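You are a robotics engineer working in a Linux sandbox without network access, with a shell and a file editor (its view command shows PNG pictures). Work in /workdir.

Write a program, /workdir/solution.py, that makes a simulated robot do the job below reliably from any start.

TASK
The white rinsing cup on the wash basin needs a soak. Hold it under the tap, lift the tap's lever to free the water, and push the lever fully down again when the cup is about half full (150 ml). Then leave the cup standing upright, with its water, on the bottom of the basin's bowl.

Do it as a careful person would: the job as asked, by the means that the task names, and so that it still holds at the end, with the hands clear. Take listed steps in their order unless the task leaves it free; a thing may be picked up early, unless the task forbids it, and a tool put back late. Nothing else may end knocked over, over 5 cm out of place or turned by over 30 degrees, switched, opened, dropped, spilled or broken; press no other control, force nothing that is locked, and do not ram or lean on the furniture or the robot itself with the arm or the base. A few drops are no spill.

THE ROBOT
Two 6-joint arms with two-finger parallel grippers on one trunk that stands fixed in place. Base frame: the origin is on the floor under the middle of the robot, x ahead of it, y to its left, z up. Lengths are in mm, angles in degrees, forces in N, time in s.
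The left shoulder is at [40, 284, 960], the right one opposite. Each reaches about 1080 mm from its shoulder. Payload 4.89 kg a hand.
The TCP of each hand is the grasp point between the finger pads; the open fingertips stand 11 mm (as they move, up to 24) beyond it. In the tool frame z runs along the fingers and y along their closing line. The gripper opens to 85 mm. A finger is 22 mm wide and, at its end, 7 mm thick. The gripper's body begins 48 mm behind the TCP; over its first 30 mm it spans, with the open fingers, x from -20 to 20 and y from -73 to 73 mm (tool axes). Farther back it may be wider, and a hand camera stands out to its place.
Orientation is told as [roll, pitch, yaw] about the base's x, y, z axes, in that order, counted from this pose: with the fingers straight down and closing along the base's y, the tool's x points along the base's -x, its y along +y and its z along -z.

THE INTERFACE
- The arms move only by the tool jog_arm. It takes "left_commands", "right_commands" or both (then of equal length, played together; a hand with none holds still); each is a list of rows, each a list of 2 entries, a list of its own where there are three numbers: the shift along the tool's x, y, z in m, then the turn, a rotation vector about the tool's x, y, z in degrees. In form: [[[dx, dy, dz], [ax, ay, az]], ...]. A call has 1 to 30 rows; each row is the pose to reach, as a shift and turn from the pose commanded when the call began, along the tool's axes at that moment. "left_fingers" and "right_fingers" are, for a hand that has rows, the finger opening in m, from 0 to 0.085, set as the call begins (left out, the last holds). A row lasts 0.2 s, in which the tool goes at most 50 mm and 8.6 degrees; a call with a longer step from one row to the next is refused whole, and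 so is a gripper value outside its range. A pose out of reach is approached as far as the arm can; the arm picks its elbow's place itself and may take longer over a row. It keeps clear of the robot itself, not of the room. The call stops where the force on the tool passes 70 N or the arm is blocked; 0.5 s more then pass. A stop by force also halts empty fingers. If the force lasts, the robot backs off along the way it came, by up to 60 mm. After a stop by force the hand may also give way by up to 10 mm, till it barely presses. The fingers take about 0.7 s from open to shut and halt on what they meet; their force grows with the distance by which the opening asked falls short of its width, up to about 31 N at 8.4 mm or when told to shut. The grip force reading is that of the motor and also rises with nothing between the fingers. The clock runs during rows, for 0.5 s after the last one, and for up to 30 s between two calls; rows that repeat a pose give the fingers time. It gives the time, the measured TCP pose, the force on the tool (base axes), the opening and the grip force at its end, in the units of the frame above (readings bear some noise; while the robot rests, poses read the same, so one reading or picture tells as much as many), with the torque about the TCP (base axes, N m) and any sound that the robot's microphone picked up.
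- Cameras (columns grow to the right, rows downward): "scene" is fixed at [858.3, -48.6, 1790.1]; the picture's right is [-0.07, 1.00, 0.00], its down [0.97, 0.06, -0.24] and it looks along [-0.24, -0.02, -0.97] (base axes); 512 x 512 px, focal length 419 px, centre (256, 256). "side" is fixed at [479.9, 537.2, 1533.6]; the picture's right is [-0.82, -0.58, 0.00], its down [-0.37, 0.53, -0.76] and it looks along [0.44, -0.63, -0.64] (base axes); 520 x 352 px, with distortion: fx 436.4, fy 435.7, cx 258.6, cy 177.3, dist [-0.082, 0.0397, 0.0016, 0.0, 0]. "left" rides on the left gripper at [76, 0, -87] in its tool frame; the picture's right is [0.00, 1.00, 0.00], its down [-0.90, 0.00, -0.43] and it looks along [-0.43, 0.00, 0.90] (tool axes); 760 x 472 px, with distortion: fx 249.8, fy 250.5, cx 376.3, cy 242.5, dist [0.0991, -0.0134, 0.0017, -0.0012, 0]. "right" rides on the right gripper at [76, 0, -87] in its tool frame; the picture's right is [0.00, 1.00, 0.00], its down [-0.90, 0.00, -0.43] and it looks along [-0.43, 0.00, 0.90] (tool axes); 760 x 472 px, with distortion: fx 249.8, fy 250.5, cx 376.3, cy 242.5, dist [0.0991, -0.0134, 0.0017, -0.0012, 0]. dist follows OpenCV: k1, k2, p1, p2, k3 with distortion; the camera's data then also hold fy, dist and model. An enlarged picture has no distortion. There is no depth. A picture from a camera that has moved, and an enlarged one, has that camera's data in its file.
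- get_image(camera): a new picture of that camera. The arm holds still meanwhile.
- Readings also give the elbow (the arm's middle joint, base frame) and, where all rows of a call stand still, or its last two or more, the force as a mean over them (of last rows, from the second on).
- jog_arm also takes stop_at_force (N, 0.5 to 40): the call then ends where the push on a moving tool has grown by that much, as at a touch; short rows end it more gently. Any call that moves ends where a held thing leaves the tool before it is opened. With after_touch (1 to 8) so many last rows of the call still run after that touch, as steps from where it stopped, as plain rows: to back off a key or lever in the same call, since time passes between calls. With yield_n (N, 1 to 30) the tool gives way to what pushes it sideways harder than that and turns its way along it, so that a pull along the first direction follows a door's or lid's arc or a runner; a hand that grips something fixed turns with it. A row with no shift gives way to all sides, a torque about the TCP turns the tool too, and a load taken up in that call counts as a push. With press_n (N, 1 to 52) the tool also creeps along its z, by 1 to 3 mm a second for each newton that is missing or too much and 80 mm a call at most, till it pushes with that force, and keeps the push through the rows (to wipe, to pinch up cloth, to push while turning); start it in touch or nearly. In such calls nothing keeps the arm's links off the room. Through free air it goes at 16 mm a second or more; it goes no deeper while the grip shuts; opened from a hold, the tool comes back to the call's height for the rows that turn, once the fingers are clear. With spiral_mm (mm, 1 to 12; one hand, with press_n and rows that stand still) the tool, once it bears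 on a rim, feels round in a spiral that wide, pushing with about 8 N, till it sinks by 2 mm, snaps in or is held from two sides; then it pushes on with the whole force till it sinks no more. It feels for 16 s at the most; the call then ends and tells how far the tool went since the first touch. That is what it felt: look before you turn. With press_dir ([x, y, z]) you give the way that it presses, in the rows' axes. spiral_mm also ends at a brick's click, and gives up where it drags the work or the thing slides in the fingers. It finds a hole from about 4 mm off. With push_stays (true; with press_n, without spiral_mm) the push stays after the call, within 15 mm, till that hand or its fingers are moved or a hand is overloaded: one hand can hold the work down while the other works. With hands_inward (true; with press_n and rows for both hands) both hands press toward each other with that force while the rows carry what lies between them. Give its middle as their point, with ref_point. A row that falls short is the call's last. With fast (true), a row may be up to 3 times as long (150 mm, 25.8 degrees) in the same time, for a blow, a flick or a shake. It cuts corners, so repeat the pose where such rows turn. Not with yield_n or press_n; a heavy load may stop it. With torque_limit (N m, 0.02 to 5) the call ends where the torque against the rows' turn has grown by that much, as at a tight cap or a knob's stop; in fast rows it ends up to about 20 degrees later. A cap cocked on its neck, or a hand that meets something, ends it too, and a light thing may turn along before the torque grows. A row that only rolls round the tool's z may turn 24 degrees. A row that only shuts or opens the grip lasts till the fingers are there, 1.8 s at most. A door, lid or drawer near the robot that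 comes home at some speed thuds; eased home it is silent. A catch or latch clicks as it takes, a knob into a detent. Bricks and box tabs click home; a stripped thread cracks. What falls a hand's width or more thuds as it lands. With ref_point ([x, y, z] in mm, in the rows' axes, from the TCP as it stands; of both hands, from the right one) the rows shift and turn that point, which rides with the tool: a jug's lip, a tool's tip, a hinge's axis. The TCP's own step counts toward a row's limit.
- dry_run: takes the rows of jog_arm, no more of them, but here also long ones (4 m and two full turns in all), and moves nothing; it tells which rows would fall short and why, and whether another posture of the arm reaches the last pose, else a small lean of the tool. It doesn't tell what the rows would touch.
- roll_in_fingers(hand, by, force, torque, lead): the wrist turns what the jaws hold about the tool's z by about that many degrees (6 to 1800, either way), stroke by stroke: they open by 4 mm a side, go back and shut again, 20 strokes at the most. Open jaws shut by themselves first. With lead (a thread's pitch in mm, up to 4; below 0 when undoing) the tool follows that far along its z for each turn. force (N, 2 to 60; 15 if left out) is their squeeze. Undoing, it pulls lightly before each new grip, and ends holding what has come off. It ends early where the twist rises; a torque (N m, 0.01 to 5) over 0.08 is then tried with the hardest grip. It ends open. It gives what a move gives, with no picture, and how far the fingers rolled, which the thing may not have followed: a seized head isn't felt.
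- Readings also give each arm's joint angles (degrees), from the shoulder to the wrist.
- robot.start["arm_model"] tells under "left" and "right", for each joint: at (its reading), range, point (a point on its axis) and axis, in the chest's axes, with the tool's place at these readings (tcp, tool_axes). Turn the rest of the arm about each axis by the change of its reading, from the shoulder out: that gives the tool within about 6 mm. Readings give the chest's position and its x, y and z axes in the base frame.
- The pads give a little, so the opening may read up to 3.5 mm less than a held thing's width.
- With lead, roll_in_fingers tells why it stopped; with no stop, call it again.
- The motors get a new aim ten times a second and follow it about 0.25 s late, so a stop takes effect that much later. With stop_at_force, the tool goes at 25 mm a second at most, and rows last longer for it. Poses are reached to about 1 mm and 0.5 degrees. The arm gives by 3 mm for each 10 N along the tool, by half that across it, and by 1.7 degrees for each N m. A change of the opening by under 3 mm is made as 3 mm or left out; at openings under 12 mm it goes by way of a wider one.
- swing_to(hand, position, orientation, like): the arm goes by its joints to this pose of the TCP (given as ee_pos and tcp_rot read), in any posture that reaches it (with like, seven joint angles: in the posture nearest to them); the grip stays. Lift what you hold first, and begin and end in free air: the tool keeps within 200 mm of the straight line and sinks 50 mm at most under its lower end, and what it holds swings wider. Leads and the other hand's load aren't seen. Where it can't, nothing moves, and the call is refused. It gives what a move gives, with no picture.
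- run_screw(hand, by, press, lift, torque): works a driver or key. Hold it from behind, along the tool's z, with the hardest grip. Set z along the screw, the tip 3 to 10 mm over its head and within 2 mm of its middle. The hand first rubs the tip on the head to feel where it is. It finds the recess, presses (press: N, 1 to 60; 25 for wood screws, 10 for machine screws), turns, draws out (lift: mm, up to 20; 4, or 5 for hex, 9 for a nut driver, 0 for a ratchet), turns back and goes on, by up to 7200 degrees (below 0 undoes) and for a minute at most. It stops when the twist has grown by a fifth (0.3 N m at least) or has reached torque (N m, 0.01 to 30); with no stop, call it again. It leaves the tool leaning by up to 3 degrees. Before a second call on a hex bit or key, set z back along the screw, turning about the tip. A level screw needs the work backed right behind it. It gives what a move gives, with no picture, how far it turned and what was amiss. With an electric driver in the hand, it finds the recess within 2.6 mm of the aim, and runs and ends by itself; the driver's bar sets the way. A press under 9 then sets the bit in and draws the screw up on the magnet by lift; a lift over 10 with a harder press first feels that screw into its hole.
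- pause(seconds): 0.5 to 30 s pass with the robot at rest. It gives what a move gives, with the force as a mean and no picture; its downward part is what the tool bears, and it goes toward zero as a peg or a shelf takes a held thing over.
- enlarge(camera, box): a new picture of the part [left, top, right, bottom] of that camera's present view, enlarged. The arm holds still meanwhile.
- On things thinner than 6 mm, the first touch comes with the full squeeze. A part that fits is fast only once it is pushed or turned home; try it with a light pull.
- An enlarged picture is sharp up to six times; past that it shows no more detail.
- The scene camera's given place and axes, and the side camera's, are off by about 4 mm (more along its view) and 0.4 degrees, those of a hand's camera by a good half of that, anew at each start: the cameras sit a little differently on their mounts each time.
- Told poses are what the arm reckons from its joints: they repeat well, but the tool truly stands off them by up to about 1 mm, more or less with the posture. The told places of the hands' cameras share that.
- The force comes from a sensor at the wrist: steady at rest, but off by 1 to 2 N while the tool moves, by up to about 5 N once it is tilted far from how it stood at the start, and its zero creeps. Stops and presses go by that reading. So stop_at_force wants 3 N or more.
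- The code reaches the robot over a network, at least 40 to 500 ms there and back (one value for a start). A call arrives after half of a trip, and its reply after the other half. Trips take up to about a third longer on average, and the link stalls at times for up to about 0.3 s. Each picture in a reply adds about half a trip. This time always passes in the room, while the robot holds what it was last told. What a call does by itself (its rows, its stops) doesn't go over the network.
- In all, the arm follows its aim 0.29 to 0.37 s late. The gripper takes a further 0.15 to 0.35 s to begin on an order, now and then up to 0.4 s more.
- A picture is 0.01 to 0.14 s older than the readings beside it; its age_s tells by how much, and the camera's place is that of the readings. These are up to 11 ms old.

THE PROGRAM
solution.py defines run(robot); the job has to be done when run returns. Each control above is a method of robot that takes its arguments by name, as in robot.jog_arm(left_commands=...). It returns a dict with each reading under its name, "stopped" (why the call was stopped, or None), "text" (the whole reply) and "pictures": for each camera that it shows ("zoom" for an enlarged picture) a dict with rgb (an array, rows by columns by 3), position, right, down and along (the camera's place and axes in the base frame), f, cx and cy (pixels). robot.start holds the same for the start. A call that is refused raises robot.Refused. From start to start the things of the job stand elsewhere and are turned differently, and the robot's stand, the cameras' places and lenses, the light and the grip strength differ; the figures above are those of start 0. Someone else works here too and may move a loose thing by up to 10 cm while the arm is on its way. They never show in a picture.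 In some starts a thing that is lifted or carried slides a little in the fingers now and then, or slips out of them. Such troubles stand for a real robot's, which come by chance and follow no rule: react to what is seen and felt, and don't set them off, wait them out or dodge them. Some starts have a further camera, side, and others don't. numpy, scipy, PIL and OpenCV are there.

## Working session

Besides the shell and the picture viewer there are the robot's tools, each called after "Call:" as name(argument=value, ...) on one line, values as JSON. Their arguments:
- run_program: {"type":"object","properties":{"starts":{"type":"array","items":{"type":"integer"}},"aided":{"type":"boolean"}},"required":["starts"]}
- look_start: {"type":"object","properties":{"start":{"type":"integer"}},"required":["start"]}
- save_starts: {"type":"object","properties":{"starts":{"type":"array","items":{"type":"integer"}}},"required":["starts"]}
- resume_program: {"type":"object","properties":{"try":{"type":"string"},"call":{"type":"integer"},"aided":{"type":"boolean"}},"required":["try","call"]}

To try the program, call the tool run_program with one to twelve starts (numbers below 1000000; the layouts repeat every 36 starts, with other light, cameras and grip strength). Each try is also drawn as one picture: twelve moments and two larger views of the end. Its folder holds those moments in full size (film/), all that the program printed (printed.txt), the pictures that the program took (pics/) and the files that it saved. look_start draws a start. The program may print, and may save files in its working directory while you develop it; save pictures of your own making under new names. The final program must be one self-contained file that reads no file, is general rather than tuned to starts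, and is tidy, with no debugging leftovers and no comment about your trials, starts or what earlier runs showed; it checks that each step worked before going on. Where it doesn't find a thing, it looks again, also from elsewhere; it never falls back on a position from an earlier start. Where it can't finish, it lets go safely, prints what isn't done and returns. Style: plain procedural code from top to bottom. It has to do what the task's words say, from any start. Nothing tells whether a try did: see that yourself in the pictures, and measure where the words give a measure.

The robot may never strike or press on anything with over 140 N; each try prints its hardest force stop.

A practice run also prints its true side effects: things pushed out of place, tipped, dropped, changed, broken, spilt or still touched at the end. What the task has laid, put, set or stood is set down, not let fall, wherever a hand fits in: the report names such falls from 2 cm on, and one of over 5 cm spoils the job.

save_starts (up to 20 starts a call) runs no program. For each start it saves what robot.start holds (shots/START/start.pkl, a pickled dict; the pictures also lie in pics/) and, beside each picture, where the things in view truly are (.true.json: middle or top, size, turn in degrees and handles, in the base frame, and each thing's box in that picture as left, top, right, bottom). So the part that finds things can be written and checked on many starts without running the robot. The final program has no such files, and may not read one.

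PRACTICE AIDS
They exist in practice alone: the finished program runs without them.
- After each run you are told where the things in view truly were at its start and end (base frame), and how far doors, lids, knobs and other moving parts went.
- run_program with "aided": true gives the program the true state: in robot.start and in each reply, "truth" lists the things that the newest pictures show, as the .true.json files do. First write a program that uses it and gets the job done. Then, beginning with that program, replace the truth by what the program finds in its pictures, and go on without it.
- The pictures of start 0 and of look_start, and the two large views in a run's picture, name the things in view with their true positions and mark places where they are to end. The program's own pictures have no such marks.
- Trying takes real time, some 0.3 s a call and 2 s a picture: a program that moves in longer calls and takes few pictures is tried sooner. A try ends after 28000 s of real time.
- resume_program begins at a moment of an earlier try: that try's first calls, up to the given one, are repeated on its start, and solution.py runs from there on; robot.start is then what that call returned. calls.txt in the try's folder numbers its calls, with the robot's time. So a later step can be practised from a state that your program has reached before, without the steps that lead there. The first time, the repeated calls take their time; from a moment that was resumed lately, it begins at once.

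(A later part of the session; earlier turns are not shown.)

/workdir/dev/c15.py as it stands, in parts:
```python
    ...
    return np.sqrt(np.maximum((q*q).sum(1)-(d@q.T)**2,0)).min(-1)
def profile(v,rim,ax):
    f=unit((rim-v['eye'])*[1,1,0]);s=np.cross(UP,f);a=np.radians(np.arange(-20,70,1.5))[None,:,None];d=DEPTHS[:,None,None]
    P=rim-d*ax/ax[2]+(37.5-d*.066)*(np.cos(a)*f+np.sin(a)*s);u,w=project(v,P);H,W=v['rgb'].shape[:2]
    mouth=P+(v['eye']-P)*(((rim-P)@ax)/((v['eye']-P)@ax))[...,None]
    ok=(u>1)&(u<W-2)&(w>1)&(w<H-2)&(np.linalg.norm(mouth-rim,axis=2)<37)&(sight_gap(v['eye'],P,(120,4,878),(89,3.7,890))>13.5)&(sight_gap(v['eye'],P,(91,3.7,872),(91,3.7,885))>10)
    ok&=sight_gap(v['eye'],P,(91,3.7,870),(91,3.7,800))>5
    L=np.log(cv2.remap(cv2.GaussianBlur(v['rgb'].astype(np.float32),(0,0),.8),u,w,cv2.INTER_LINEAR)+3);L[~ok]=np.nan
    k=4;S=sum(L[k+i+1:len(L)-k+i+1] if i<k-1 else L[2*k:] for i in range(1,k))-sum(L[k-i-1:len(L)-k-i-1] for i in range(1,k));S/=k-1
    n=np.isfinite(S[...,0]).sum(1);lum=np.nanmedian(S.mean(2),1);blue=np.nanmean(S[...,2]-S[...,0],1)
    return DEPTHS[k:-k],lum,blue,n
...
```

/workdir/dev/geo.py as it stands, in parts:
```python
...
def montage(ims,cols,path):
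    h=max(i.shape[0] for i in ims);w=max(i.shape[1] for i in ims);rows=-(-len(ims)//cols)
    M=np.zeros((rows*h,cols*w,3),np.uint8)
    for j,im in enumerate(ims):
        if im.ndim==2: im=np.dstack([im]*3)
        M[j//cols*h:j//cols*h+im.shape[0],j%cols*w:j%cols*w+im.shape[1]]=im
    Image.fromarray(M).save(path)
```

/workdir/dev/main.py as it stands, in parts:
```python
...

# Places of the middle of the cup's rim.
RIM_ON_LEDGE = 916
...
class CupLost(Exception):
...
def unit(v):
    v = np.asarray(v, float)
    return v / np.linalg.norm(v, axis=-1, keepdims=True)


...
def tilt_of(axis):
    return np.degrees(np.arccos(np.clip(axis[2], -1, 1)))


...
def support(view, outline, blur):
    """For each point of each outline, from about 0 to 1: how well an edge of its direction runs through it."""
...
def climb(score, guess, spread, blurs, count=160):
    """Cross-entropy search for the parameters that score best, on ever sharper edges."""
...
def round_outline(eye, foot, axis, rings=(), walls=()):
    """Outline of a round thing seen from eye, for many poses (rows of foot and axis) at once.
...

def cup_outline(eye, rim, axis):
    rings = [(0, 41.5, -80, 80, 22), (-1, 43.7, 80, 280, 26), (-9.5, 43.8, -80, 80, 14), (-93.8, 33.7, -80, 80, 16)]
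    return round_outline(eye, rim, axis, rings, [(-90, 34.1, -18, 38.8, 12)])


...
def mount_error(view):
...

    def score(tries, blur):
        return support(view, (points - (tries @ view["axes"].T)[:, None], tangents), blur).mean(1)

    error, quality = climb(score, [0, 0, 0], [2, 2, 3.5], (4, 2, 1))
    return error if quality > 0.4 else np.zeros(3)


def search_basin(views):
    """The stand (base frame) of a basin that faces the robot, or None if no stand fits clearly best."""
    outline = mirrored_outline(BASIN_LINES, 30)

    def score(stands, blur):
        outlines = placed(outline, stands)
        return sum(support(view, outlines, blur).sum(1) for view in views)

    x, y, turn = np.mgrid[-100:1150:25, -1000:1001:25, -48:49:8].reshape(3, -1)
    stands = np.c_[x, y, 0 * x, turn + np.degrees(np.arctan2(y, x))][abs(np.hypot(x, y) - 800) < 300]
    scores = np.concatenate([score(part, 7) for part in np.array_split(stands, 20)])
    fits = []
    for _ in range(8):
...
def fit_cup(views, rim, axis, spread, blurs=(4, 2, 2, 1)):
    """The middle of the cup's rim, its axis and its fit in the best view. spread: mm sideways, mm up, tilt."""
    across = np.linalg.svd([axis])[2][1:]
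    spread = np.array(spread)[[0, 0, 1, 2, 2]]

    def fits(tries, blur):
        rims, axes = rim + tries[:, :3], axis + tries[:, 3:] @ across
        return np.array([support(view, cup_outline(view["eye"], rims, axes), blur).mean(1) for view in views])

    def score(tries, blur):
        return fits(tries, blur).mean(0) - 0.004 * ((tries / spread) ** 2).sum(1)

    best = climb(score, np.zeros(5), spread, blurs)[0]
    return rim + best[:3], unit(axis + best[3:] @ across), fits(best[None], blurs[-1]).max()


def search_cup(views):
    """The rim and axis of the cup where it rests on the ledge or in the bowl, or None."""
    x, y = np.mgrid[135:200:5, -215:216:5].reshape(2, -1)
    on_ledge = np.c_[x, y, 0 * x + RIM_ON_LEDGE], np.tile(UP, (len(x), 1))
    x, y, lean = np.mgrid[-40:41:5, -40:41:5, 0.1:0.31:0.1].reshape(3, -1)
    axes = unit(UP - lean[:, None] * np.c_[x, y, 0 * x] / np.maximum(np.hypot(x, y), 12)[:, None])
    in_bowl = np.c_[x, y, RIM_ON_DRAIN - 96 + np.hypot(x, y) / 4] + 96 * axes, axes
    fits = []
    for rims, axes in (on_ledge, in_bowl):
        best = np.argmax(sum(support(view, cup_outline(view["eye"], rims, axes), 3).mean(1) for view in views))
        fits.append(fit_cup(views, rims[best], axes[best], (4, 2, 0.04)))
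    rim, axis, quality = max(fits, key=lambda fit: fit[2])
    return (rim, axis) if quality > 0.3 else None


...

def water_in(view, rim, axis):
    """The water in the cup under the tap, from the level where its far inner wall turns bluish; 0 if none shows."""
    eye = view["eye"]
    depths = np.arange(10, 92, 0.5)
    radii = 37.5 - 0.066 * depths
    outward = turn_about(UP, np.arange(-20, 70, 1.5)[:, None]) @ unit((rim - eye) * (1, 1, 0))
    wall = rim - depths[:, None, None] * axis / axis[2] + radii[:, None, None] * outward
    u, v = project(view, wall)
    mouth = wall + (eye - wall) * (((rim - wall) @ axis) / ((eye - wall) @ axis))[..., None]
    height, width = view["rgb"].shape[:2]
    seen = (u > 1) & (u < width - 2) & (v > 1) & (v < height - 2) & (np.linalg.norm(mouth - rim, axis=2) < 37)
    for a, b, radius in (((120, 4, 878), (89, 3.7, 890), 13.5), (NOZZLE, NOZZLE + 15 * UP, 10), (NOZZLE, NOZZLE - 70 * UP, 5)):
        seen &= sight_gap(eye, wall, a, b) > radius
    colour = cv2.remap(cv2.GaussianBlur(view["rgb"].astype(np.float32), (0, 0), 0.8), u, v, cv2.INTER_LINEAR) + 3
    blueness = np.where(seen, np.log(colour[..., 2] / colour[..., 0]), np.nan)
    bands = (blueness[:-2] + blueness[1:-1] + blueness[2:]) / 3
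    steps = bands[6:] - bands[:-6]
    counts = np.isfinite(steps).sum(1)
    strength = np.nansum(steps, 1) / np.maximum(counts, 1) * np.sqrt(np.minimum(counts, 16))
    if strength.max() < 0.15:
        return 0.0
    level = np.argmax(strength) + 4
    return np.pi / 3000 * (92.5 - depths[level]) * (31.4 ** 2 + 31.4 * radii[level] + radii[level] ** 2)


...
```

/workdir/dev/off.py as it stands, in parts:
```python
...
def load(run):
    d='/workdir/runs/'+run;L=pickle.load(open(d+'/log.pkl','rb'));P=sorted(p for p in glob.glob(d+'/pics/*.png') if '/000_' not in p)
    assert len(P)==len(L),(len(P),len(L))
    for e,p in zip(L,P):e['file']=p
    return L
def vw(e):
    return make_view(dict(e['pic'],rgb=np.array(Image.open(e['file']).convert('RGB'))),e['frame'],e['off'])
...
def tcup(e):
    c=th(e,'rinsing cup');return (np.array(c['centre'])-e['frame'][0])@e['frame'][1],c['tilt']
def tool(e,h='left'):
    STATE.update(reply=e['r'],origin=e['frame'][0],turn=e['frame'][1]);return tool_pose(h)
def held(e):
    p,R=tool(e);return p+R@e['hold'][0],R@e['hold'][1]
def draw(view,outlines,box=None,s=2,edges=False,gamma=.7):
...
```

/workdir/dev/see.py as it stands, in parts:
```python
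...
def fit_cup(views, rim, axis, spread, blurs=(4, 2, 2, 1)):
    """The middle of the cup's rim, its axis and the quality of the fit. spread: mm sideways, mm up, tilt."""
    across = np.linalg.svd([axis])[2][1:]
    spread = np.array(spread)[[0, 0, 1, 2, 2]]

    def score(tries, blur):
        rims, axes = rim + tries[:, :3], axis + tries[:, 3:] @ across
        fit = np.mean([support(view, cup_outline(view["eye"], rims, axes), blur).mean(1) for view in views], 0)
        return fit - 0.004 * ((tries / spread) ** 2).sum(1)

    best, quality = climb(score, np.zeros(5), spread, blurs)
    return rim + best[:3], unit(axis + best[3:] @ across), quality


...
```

```bash
cd /workdir && for d in runs/01[45]_*; do echo "$(basename $d) $(grep -h mount_error $d/debug.txt | sed 's/.*error//; s/ [0-9.]*s$//' | tr '\n' ' ') tap $(grep -m1 tap_outline $d/debug.txt | sed 's/.*outline//; s/ [0-9.]*s$//') frame $(grep shift_basin $d/debug.txt | tail -1 | sed 's/.*array(//; s/np.float64//;s/ [0-9.]*s$//')"; done
```

```text
014_start11  [-0.68 -1.57 -3.78]  [-0.53 -1.04 -3.14]  tap  [ 1.22 -0.39  0.74 -0.14] q 0.41 frame [-2.37, -0.37,  0.15]), (0.07))
014_start13  [ 0.88 -0.53 -4.1 ]  [ 1.92 -0.24 -1.76]  tap  [-1.42  0.75 -0.23 -0.07] q 0.38 frame [-0.05,  0.12,  0.2 ]), (0.1))
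014_start14  [-0.94 -0.91 -4.19]  [ 0.34 -1.52 -0.45]  tap  [ 0.43 -0.28  1.49 -0.06] q 0.38 frame [ 0.67, -0.49, -0.59]), (-0.02))
014_start15  [-1.65 -1.23  2.84]  [-2.55 -1.06  1.17]  tap  [ 1.15  1.46  0.52 -0.04] q 0.35 frame [-0.74, -0.93, -0.15]), (0.13))
014_start17  [-0.67  1.69 -3.54]  [ 1.08 -1.   -0.23]  tap  [ 0.74 -0.66  1.58 -0.06] q 0.40 frame [-0.64,  0.12, -1.54]), (-0.29))
014_start3  [2.34 1.13 4.56]  [-0.29  1.46  0.41]  tap  [-2.15 -2.92  1.09  0.04] q 0.40 frame [ 1.32, -1.06, -0.35]), (0.89))
015_start17  [-0.67  1.69 -3.54]  [ 1.08 -1.   -0.23]  tap  [ 0.53 -0.84  1.36 -0.05] q 0.41 frame [-0.53,  0.12, -1.56]), (-0.32))
015_start18  [-1.24  2.06 -1.97]  [-1.57 -0.65  1.6 ]  tap  [ 1.08 -0.19  0.36 -0.02] q 0.37 frame [ 0.25, -1.17, -0.15]), (0.26))
015_start19  [ 1.21 -2.97  3.32]  [ 0.51 -0.38  1.16]  tap  [-0.41  0.23  0.32 -0.06] q 0.41 frame [-1.17, -0.24,  0.16]), (0.05))
015_start20  [-0.3   1.25 -3.12]  [ 1.37 -1.85  3.85]  tap  [ 0.77 -1.05  0.55 -0.03] q 0.44 frame [-0.01, -0.73,  0.  ]), (0.09))
015_start21  [ 0.18 -2.05  2.29]  [-2.38 -0.94  2.29]  tap  [ 1.26  0.13  1.12 -0.05] q 0.36 frame [-0.2 ,  0.15,  0.07]), (-0.26))
015_start22  [-0.24  1.38 -0.19]  [-1.12 -1.47  2.04]  tap  [1.28 1.05 1.77 0.  ] q 0.40 frame [ 0.42,  0.03, -1.1 ]), (-0.28))
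015_start23  [ 1.88  1.04 -5.67]  [-0.57  1.59  7.18]  tap  [-1.38 -2.34  0.45 -0.12] q 0.38 frame [-0.69,  0.21, -0.06]), (0.31))
015_start24  [ 2.35 -1.36  2.5 ]  [-2.82 -0.29 -2.67]  tap  [0.86 0.41 2.5  0.07] q 0.36 frame [-1.38, -1.39, -0.07]), (0.59))
015_start25  [ 1.13 -0.96 -1.44]  [-0.97  1.01 -0.14]  tap  [ 0.32  1.05  0.41 -0.08] q 0.38 frame [ 0.56, -0.99,  0.43]), (0.35))
015_start26  [ 1.94  2.27 -4.78]  [ 0.39 -2.45  1.49]  tap  [ 0.7   0.25  0.6  -0.04] q 0.44 frame [-0.99,  1.76, -0.18]), (-0.38))
015_start27  [0.07 0.2  0.81]  [-0.36  2.53 -0.68]  tap  [-0.09  1.58  0.8  -0.04] q 0.41 frame [-0.24, -0.41,  0.05]), (0.04))
015_start28  [-1.55 -0.45 -1.36]  [ 0.08 -0.61  2.09]  tap  [-1.14 -1.14  0.66 -0.12] q 0.41 frame [ 0.14,  0.14, -0.14]), (0.15))
```

```bash
cd /workdir/dev && cat > c23.py <<'EOF'
from off import *
import os
runs=[os.path.basename(d) for d in sorted(glob.glob('/workdir/runs/01[45]_*'))]
for run in runs:
    L=[e for e in load(run) if e['hold'] is not None and e['cam']=='left'];out=[];last=None
    for e in L:
        p,R=tool(e);c,t=tcup(e);x=np.r_[(c-p)@R,e['r']['left_width']]
        if last is None or np.linalg.norm(x[:3]-last[:3])>2 or abs(x[3]-last[3])>.15: out.append('%s t%.0f %s'%(e['step'][:4],e['r']['time'],x.round(1) if last is None else (x-last).round(1)))
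        last=x
    print(run,' | '.join(out))
EOF
python c23.py
```

```text
014_start11 lift t21 [ 21.3 -24.3  48.8   9.1] | hold t27 [-4.1  0.2  3.6 -0.3] | pour t44 [-0.3 -0.2 -0.7 -0.5]
014_start13 lift t19 [ 22.9 -25.2  50.4   9.1]
014_start14 lift t22 [ 20.6 -27.2  47.9   9.2] | hold t29 [-3.4  0.8  2.  -0.4]
014_start15 lift t23 [ 19.2 -27.3  46.    9.1]
014_start17 lift t18 [ 21.2 -27.8  47.4   9.1]
014_start3 lift t21 [ 23.4 -27.   49.5   9.3] | hold t27 [-2.8  0.3  1.9 -0.6] | stan t79 [-2.7  1.2  3.2 -0.3]
015_start17 lift t18 [ 20.9 -27.   47.7   9.1]
015_start18 lift t21 [ 21.9 -26.8  48.3   9.2]
015_start19 lift t18 [ 19.7 -27.9  46.9   9.2] | hold t25 [-1.1  0.2  0.7 -0.4] | fill t32 [-1.9 -0.3  1.2 -0.4]
015_start20 lift t18 [ 22.3 -24.7  50.6   9.1] | hold t23 [-2.8  8.8 12.8 -1.1]
015_start21 lift t18 [ 20.9 -27.3  47.6   9.2] | stan t70 [-1.2  0.9  1.7 -0.4]
015_start22 lift t20 [ 20.8 -27.1  48.6   9.2] | pour t46 [-0.1 -0.1 -0.2 -0.3] | fill t65 [ 0.  -0.1 -0.4  0.3] | stan t77 [-1.2 -0.5  1.2 -0.3]
015_start23 lift t20 [ 21.  -28.3  48.5   9.2] | hold t26 [-1.3  0.7  2.  -0.3] | hold t29 [-2.7  0.3  1.8  0. ]
015_start24 lift t22 [ 21.6 -24.5  48.4   9.1]
015_start25 lift t16 [ 20.2 -27.2  45.8   9.2] | hold t25 [-2.2  0.6  2.  -0.4]
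015_start26 lift t24 [ 18.3 -27.6  46.6   8.8]
015_start27 lift t19 [ 21.6 -24.7  48.8   9.3]
015_start28 lift t20 [ 21.2 -26.9  48.9   8.8] | hold t25 [-1.7  0.1  0.8 -0.4]
```

```bash
cd /workdir && sed -n '/== lift_cup/,/== fill_cup/p' runs/015_start20/debug.txt | cut -c1-160; cd dev; cat > c24.py <<'EOF'
from off import *
L=load('015_start20');H=[e for e in L if e['step'] in('lift_cup','hold_under_tap')];ims=[]
for e in H[:5]+[[e for e in L if e['step']=='fill_cup'][1]]: ims.append(draw(vw(e),[],s=.66))
montage(ims,3,'../v/a.png')
EOF
python c24.py
```

```text
== lift_cup
#12 t16.2 jog L [185.5, 220.9, 912.8] F[1.7, 1.8, 1.3] w9.1 cup ([191.0, 180.0, 868.0], 1) lever -0.0 collar 0.0 
#13 t17.5 jog L [179.1, 221.1, 928.4] F[0.9, 0.9, 0.4] w9.1 cup ([185.0, 181.0, 883.0], 2) lever -0.0 collar 0.0 
    fit_cup n1 rim [184.55 180.64 931.01] tilt 1.7 q 0.60 err [ 0.58 -0.17  0.03] true tilt 2 0.12s
#15 t20.8 jog L [41.6, 140.6, 925.3] F[1.7, 1.2, 0.5] w8.0 cup ([49.0, 103.0, 868.0], 12) lever -0.0 collar 0.0 
#16 t23.2 jog L [30.6, 54.8, 855.2] F[2.0, 1.2, 0.4] w8.0 cup ([30.0, 17.0, 798.0], 12) lever -0.0 collar 0.0 
== hold_under_tap
    fit_cup n2 rim [ 21.6   12.12 845.51] tilt 12.1 q 0.50 err [ 0.12 -0.27  0.58] true tilt 12 0.27s
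#19 t25.5 jog L [76.6, 46.8, 858.3] F[1.5, -0.2, 0.5] w8.0 cup ([67.0, 2.0, 807.0], 0) lever -0.0 collar 0.0 
    fit_cup n2 rim [ 66.49   2.11 854.9 ] tilt 0.8 q 0.51 err [ 0.06 -1.23  0.91] true tilt 0 0.23s
== fill_cup
```

View /workdir/v/a.png

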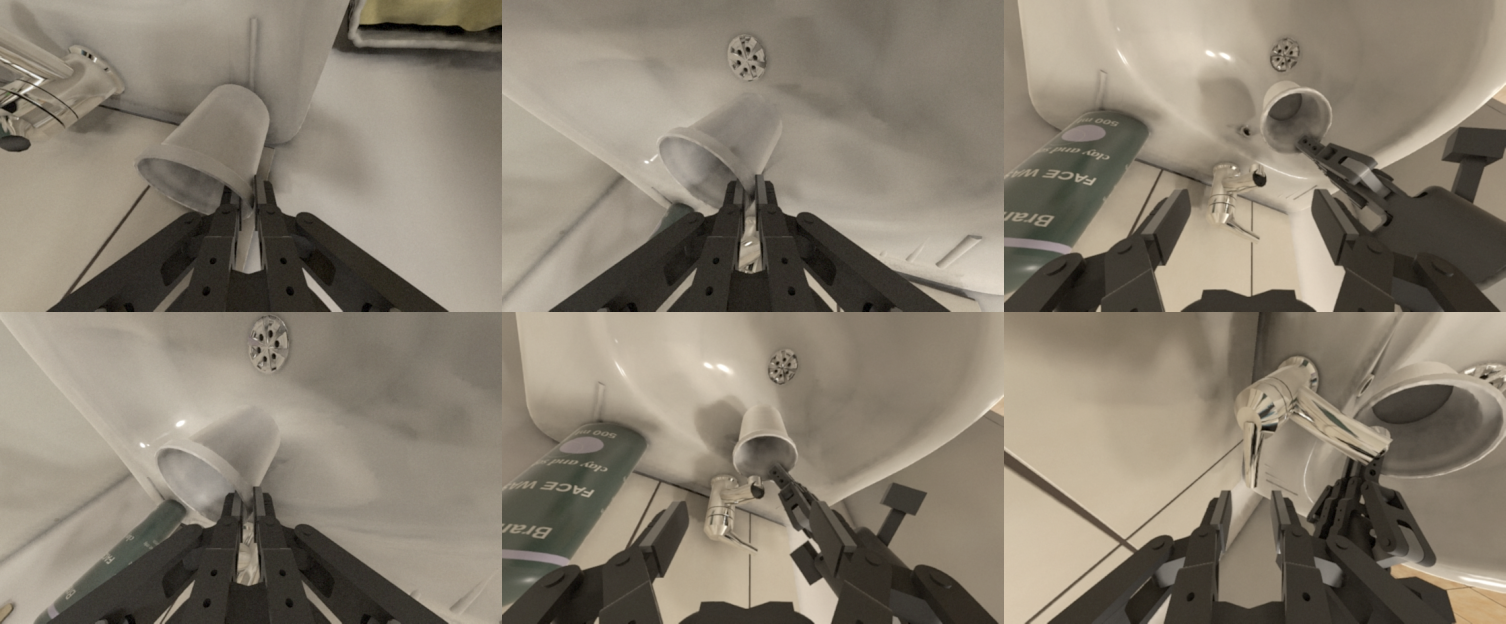

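```bash
cd /workdir/dev && python - <<'EOF'
s=open('main.py').read()
s=s.replace('''def cup_outline(eye, rim, axis):
    rings = [(0, 41.5, -80, 80, 22), (-1, 43.7, 80, 280, 26), (-9.5, 43.8, -80, 80, 14), (-93.8, 33.7, -80, 80, 16)]
    return round_outline(eye, rim, axis, rings, [(-90, 34.1, -18, 38.8, 12)])''','''def cup_outline(eye, rim, axis):
    return round_outline(eye, rim, axis, LIP_RINGS + [(-93.8, 33.7, -80, 80, 16)], [(-90, 34.1, -18, 38.8, 12)])''')
s=s.replace('''# Places of the middle of the cup's rim.''','''# The edges of the cup's lip (see round_outline), and places of the middle of its rim.
LIP_RINGS = [(-1.5, 39.7, -80, 80, 22), (-1.2, 43.7, 80, 280, 26), (-9.5, 43.7, -80, 80, 14)]''')
old=s[s.index("    def fits(tries, blur):"):s.index("def search_cup")]
new='''    def score(tries, blur):
        rims, axes = rim + tries[:, :3], axis + tries[:, 3:] @ across
        fit = np.mean([support(view, cup_outline(view["eye"], rims, axes), blur).mean(1) for view in views], 0)
        return fit - 0.004 * ((tries / spread) ** 2).sum(1)

    best, quality = climb(score, np.zeros(5), spread, blurs)
    return rim + best[:3], unit(axis + best[3:] @ across), quality


def align_rim(view, rim, axis):
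    """The rim moved sideways to where this one view shows it, which cancels the camera's own error."""
    def score(tries, blur):
        lips = round_outline(view["eye"], rim + tries @ np.eye(2, 3), axis, LIP_RINGS)
        return support(view, lips, blur).mean(1) - 0.002 * (tries ** 2).sum(1)

    return rim + climb(score, (0, 0), (1.5, 1.5), (4, 2), 80)[0] @ np.eye(2, 3)


'''
s=s.replace(old,new).replace("and its fit in the best view. spread: mm sideways","and the quality of the fit. spread: mm sideways")
s=s.replace("if quality > 0.3 else None","if quality > 0.28 else None")
open('main.py','w').write(s)
EOF
cat > c25.py <<'EOF'
from off import *
import os,re
runs=[os.path.basename(d) for d in sorted(glob.glob('/workdir/runs/01[45]_*'))]
def see(views,exp):
    near=fit_cup(views,*exp,(.7,1,.015),(2,1));far=fit_cup(views,*exp,(2,5,.1));return near,far
OUT={}
for run in runs:
    L=[e for e in load(run) if e['hold'] is not None and e['step']!='grip_lever'];hold=L[0]['hold'];i=0;rows=[];hl=None
    while i<len(L):
        e=L[i];two=i+1<len(L) and L[i+1]['cam']=='right';p,R=tool(e);vs=[vw(x) for x in L[i:i+1+two]];i+=1+two
        fill=e['step'] in('fill_cup','pour');exp=(p+R@hold[0],R@hold[1]);near,far=see(vs[:1] if fill else vs,exp)
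        if far[2]<.3:far=fit_cup(vs[:1] if fill else vs,*exp,(4,8,.2))
        new=far if far[2]>near[2]+.04 else (exp if fill else near);hold=((new[0]-p)@R,new[1]@R);c,t=tcup(e)
        row=dict(step=e['step'],t=e['r']['time'],err=new[0]-48*new[1]-c,dt=tilt_of(new[1])-t,gain=far[2]-near[2],q=near[2],enear=near[0]-48*near[1]-c,efar=far[0]-48*far[1]-c)
        if fill:
            if hl is None:hl=exp
            hl=fit_cup(vs[:1],*hl,(.7,1,.015),(2,1))[:2]
            a=align_rim(vs[1],*new[:2]);row.update(w0=water_in(vs[1],*new[:2]),w=water_in(vs[1],a,new[1]),sh=a-new[0],wl=water_in(vs[1],align_rim(vs[1],*hl),hl[1]),el=hl[0]-48*hl[1]-c)
        rows.append(row)
    OUT[run]=rows;F=[r for r in rows if 'w' in r]
    print(run,'maxerr %.1f'%max(np.linalg.norm(r['err']) for r in rows),'gain',[round(r['gain'],2) for r in rows if r['gain']>.025],'raw',[round(r['w0']) for r in F[-3:]],'al',[round(r['w']) for r in F],'left',[round(r['wl']) for r in F[-3:]],F[-1]['el'])
pickle.dump(OUT,open('../v/O25.pkl','wb'))
EOF
python c25.py | sed 's/np.float[0-9]*(\([-0-9.]*\))/\1/g'
```

```text
014_start11 maxerr 2.8 gain [0.14] raw [127, 151, 151] al [0, 9, 32, 53, 80, 97, 129, 155, 155] left [133, 159, 159] [-0.43 -1.23 -0.25]
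014_start13 maxerr 1.5 gain [] raw [122, 168, 168] al [0, 0, 22, 38, 58, 78, 99, 115, 160, 168] left [120, 168, 164] [1.82 0.24 0.39]
014_start14 maxerr 1.5 gain [0.03, 0.23] raw [106, 159, 159] al [0, 14, 45, 80, 111, 162, 164] left [111, 164, 164] [ 1.29 -0.63 -0.17]
014_start15 maxerr 1.6 gain [0.1] raw [124, 168, 166] al [0, 11, 40, 68, 90, 126, 168, 166] left [126, 170, 168] [-0.44  0.39  0.23]
014_start17 maxerr 1.0 gain [] raw [0] al [0] left [0] [ 0.09  0.41 -0.64]
014_start3 maxerr 1.5 gain [0.04, 0.03, 0.06] raw [122, 162, 162] al [0, 12, 27, 51, 70, 88, 108, 127, 170, 170] left [124, 166, 168] [0.39 1.82 0.85]
015_start17 maxerr 1.7 gain [] raw [164, 164, 162] al [0, 0, 19, 38, 55, 80, 92, 113, 133, 160, 159, 159] left [162, 160, 160] [-0.29  0.08 -0.85]
015_start18 maxerr 1.5 gain [] raw [153, 151, 151] al [0, 11, 32, 55, 82, 108, 129, 159, 160, 160] left [160, 160, 162] [ 0.43 -0.35 -0.18]
015_start19 maxerr 1.4 gain [0.07, 0.03, 0.04, 0.04] raw [175, 179, 177] al [0, 9, 33, 51, 73, 97, 120, 164, 166, 164] left [166, 166, 166] [ 0.24 -0.29 -0.49]
015_start20 maxerr 2.1 gain [0.03, 0.28] raw [153, 151, 151] al [0, 0, 24, 40, 61, 80, 99, 113, 131, 164, 174, 174] left [166, 166, 166] [ 1.08 -0.75  0.56]
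015_start21 maxerr 1.6 gain [] raw [159, 159, 159] al [0, 9, 32, 51, 73, 102, 126, 170, 157, 157] left [160, 155, 157] [ 0.11 -0.16 -0.93]
015_start22 maxerr 1.5 gain [] raw [170, 170, 170] al [0, 11, 38, 70, 99, 140, 175, 174, 174] left [175, 174, 172] [ 0.22  0.06 -0.45]
015_start23 maxerr 1.9 gain [0.03, 0.03, 0.07] raw [90, 92, 90] al [0, 9, 24, 50, 82, 87, 80] left [85, 87, 85] [ 0.98  0.12 -0.38]
015_start24 maxerr 2.8 gain [] raw [142, 0, 0] al [0, 12, 40, 66, 92, 122, 146, 149, 147] left [149, 151, 151] [-0.91 -0.93  1.1 ]
015_start25 maxerr 1.3 gain [0.06, 0.07] raw [157, 157, 157] al [0, 0, 27, 40, 56, 76, 90, 109, 126, 159, 159, 159] left [160, 160, 159] [ 0.3  -0.29 -0.23]
015_start26 maxerr 1.7 gain [0.11] raw [170, 172, 170] al [0, 17, 53, 94, 133, 172, 168, 170] left [174, 172, 172] [ 0.29  0.16 -0.59]
015_start27 maxerr 2.2 gain [0.03] raw [160, 159, 159] al [0, 11, 28, 55, 70, 97, 113, 164, 164, 164] left [166, 170, 170] [ 0.57 -0.82  0.15]
015_start28 maxerr 1.4 gain [] raw [166, 166, 166] al [0, 9, 32, 66, 87, 115, 164, 164, 164] left [164, 166, 164] [ 0.65  0.1  -1.21]
```

```bash
cd /workdir/dev && cat > c26.py <<'EOF'
from off import *
import os,re,inspect
runs=[os.path.basename(d) for d in sorted(glob.glob('/workdir/runs/'+sys.argv[1]+'_*'))]
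src=inspect.getsource(M.water_in).replace('def water_in','def prof').replace("    if strength.max() <","    return depths,strength,counts,colour,seen\n    if strength.max() <");exec(src)
ROWS=[]
for run in runs:
    L=[e for e in load(run) if e['step'] in('fill_cup','pour')];hl=None;out=[]
    for a,b in zip(L[::2],L[1::2]):
        hl=fit_cup([vw(a)],*(hl or held(a)),(.7,1,.015),(2,1))[:2];v=vw(b);rim=align_rim(v,*hl);d,s,n,col,seen=prof(v,rim,hl[1]);k=s.argmax();w=water_in(v,rim,hl[1])
        far=np.where(abs(np.arange(len(s))-k)>10,s,0).max();out.append('%.0f:%.2f/%.2f'%(w,s[k],far));ROWS.append(dict(run=run,step=a['step'],t=a['r']['time'],w=w,col=col.astype(np.float16),seen=seen,k=k,n=a['n']))
    print(run,' '.join(out[:2]+out[-5:]))
pickle.dump(ROWS,open('../v/R26_%s.pkl'%re.sub(r'\W','',sys.argv[1]),'wb'))
EOF
python c26.py '01[45]'
```

```text
014_start11 0:0.03/0.02 11:0.52/0.04 83:0.53/0.03 102:0.46/0.03 133:0.56/0.03 159:0.33/0.02 159:0.34/0.02
014_start13 0:0.03/0.03 9:0.27/0.08 82:0.52/0.06 104:0.45/0.06 118:0.45/0.05 168:0.36/0.04 164:0.33/0.04
014_start14 0:0.03/0.03 14:0.41/0.04 45:0.40/0.06 80:0.46/0.05 111:0.41/0.09 164:0.31/0.03 164:0.33/0.02
014_start15 0:0.05/0.05 9:0.38/0.10 65:0.51/0.08 90:0.56/0.08 126:0.54/0.10 170:0.33/0.04 168:0.33/0.03
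014_start17 0:0.06/0.03 0:0.06/0.03
014_start3 0:0.02/0.02 11:0.25/0.05 88:0.36/0.03 104:0.38/0.04 124:0.36/0.04 166:0.29/0.02 166:0.30/0.03
015_start17 0:0.05/0.04 0:0.07/0.07 117:0.48/0.11 135:0.39/0.10 164:0.45/0.07 160:0.36/0.03 160:0.31/0.03
015_start18 0:0.02/0.02 9:0.30/0.05 108:0.45/0.03 133:0.42/0.04 160:0.28/0.03 155:0.23/0.03 160:0.28/0.02
015_start19 0:0.05/0.04 9:0.30/0.07 95:0.38/0.10 122:0.36/0.07 166:0.42/0.06 166:0.37/0.05 166:0.31/0.04
015_start20 0:0.02/0.02 0:0.05/0.03 113:0.34/0.05 133:0.35/0.04 166:0.33/0.03 166:0.27/0.03 166:0.25/0.02
015_start21 0:0.02/0.02 11:0.29/0.03 102:0.42/0.03 124:0.33/0.04 170:0.25/0.03 155:0.22/0.02 157:0.21/0.03
015_start22 0:0.04/0.03 9:0.37/0.05 97:0.56/0.08 138:0.46/0.06 175:0.26/0.04 174:0.42/0.02 172:0.42/0.02
015_start23 0:0.07/0.06 9:0.28/0.10 27:0.39/0.17 53:0.47/0.08 85:0.42/0.06 88:0.21/0.03 85:0.25/0.04
015_start24 0:0.02/0.02 11:0.24/0.05 94:0.24/0.06 126:0.36/0.05 149:0.34/0.05 151:0.25/0.03 151:0.27/0.04
015_start25 0:0.05/0.03 0:0.07/0.06 111:0.47/0.08 126:0.47/0.06 162:0.37/0.05 160:0.34/0.03 159:0.32/0.03
015_start26 0:0.03/0.02 19:0.43/0.08 95:0.51/0.08 135:0.56/0.05 174:0.43/0.06 172:0.30/0.02 172:0.30/0.03
015_start27 0:0.03/0.02 9:0.30/0.05 99:0.42/0.04 115:0.32/0.05 166:0.37/0.03 166:0.33/0.02 168:0.32/0.01
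015_start28 0:0.03/0.03 9:0.38/0.05 87:0.43/0.05 117:0.42/0.06 164:0.36/0.03 166:0.34/0.02 164:0.34/0.03
```

```bash
cd /workdir/dev && cat > c27.py <<'EOF'
import pickle,re,numpy as np,sys
np.set_printoptions(precision=2,suppress=True,linewidth=170)
R=pickle.load(open('../v/R26_%s.pkl'%sys.argv[1],'rb'));A=[]
for run in dict.fromkeys(r['run'] for r in R):
    T=open('../runs/%s/debug.txt'%run).read()
    if '== pour' not in T:continue
    seg=T[T.index('== pour'):];t=[float(x) for x in re.findall(r'#\d+ t([\d.]+)',seg[:seg.index('== shut_tap')])];ts=float(re.search(r'== shut_tap\n#\d+ t([\d.]+)',seg).group(1))
    w=np.array([r['w'] for r in R if r['run']==run and r['step']=='pour'])[:len(t)-1];fin=np.mean([r['w'] for r in R if r['run']==run][-2:]);t=np.array(t);m=(t[1:]+t[:-1])/2-t[0];ok=w>15
    if ok.sum()<3:continue
    a,b=np.polyfit(m[ok],w[ok],1);cyc=np.diff(t).mean()
    A.append([a,-b/a,(fin-b)/a-(ts-1.1-t[0]),cyc]);print(run,'flow %.1f t0 %.2f lag after motion start %.2f cycle %.2f'%tuple(A[-1]),'res',(w-a*m-b)[ok].round(0))
A=np.array(A);print(A.mean(0),A.std(0),np.corrcoef(A.T)[1:3,3])
EOF
python c27.py 0145
```

```text
014_start11 flow 10.5 t0 0.17 lag after motion start 0.91 cycle 2.27 res [ 2. -2.  1. -4.  3.]
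014_start13 flow 12.4 t0 0.48 lag after motion start 1.43 cycle 1.57 res [-0. -0. -1.  0.  3. -3.]
014_start14 flow 11.6 t0 0.28 lag after motion start 0.56 cycle 2.85 res [-1.  1. -1.]
014_start15 flow 10.6 t0 0.78 lag after motion start 1.21 cycle 2.74 res [ 2. -1. -4.  3.]
014_start3 flow 8.8 t0 0.21 lag after motion start 1.98 cycle 2.23 res [-2.  1.  1.  3. -1. -1.]
015_start17 flow 11.5 t0 0.68 lag after motion start 0.93 cycle 1.65 res [-1.  0. -2.  4. -3.  1. -0.]
015_start18 flow 10.7 t0 0.71 lag after motion start 0.53 cycle 2.40 res [-0. -1.  2.  0. -1.]
015_start19 flow 11.7 t0 0.28 lag after motion start 1.08 cycle 1.90 res [ 4. -4. -2. -1.  3.]
015_start20 flow 12.4 t0 0.26 lag after motion start 0.39 cycle 1.46 res [-0. -1.  0.  3.  1. -2.  0.]
015_start21 flow 13.8 t0 0.53 lag after motion start 0.79 cycle 1.73 res [ 2. -1. -4.  3. -0.]
015_start22 flow 13.7 t0 1.17 lag after motion start 0.61 cycle 2.46 res [ 1.  1. -4.  3.]
015_start24 flow 11.8 t0 0.37 lag after motion start 0.18 cycle 2.42 res [ 0.  0. -2.  1.]
015_start25 flow 11.5 t0 0.06 lag after motion start 0.83 cycle 1.47 res [ 2. -2. -2.  1. -0.  2. -1.]
015_start26 flow 13.0 t0 0.13 lag after motion start 0.73 cycle 2.97 res [ 1. -2.  0.  0.]
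015_start27 flow 12.0 t0 0.27 lag after motion start 1.32 cycle 1.83 res [-2.  4. -3.  4. -2.]
015_start28 flow 13.2 t0 0.40 lag after motion start 0.95 cycle 2.06 res [-2.  5. -3.  0.]
[11.82  0.42  0.9   2.13] [1.26 0.28 0.43 0.48] [ 0.16 -0.17]
```

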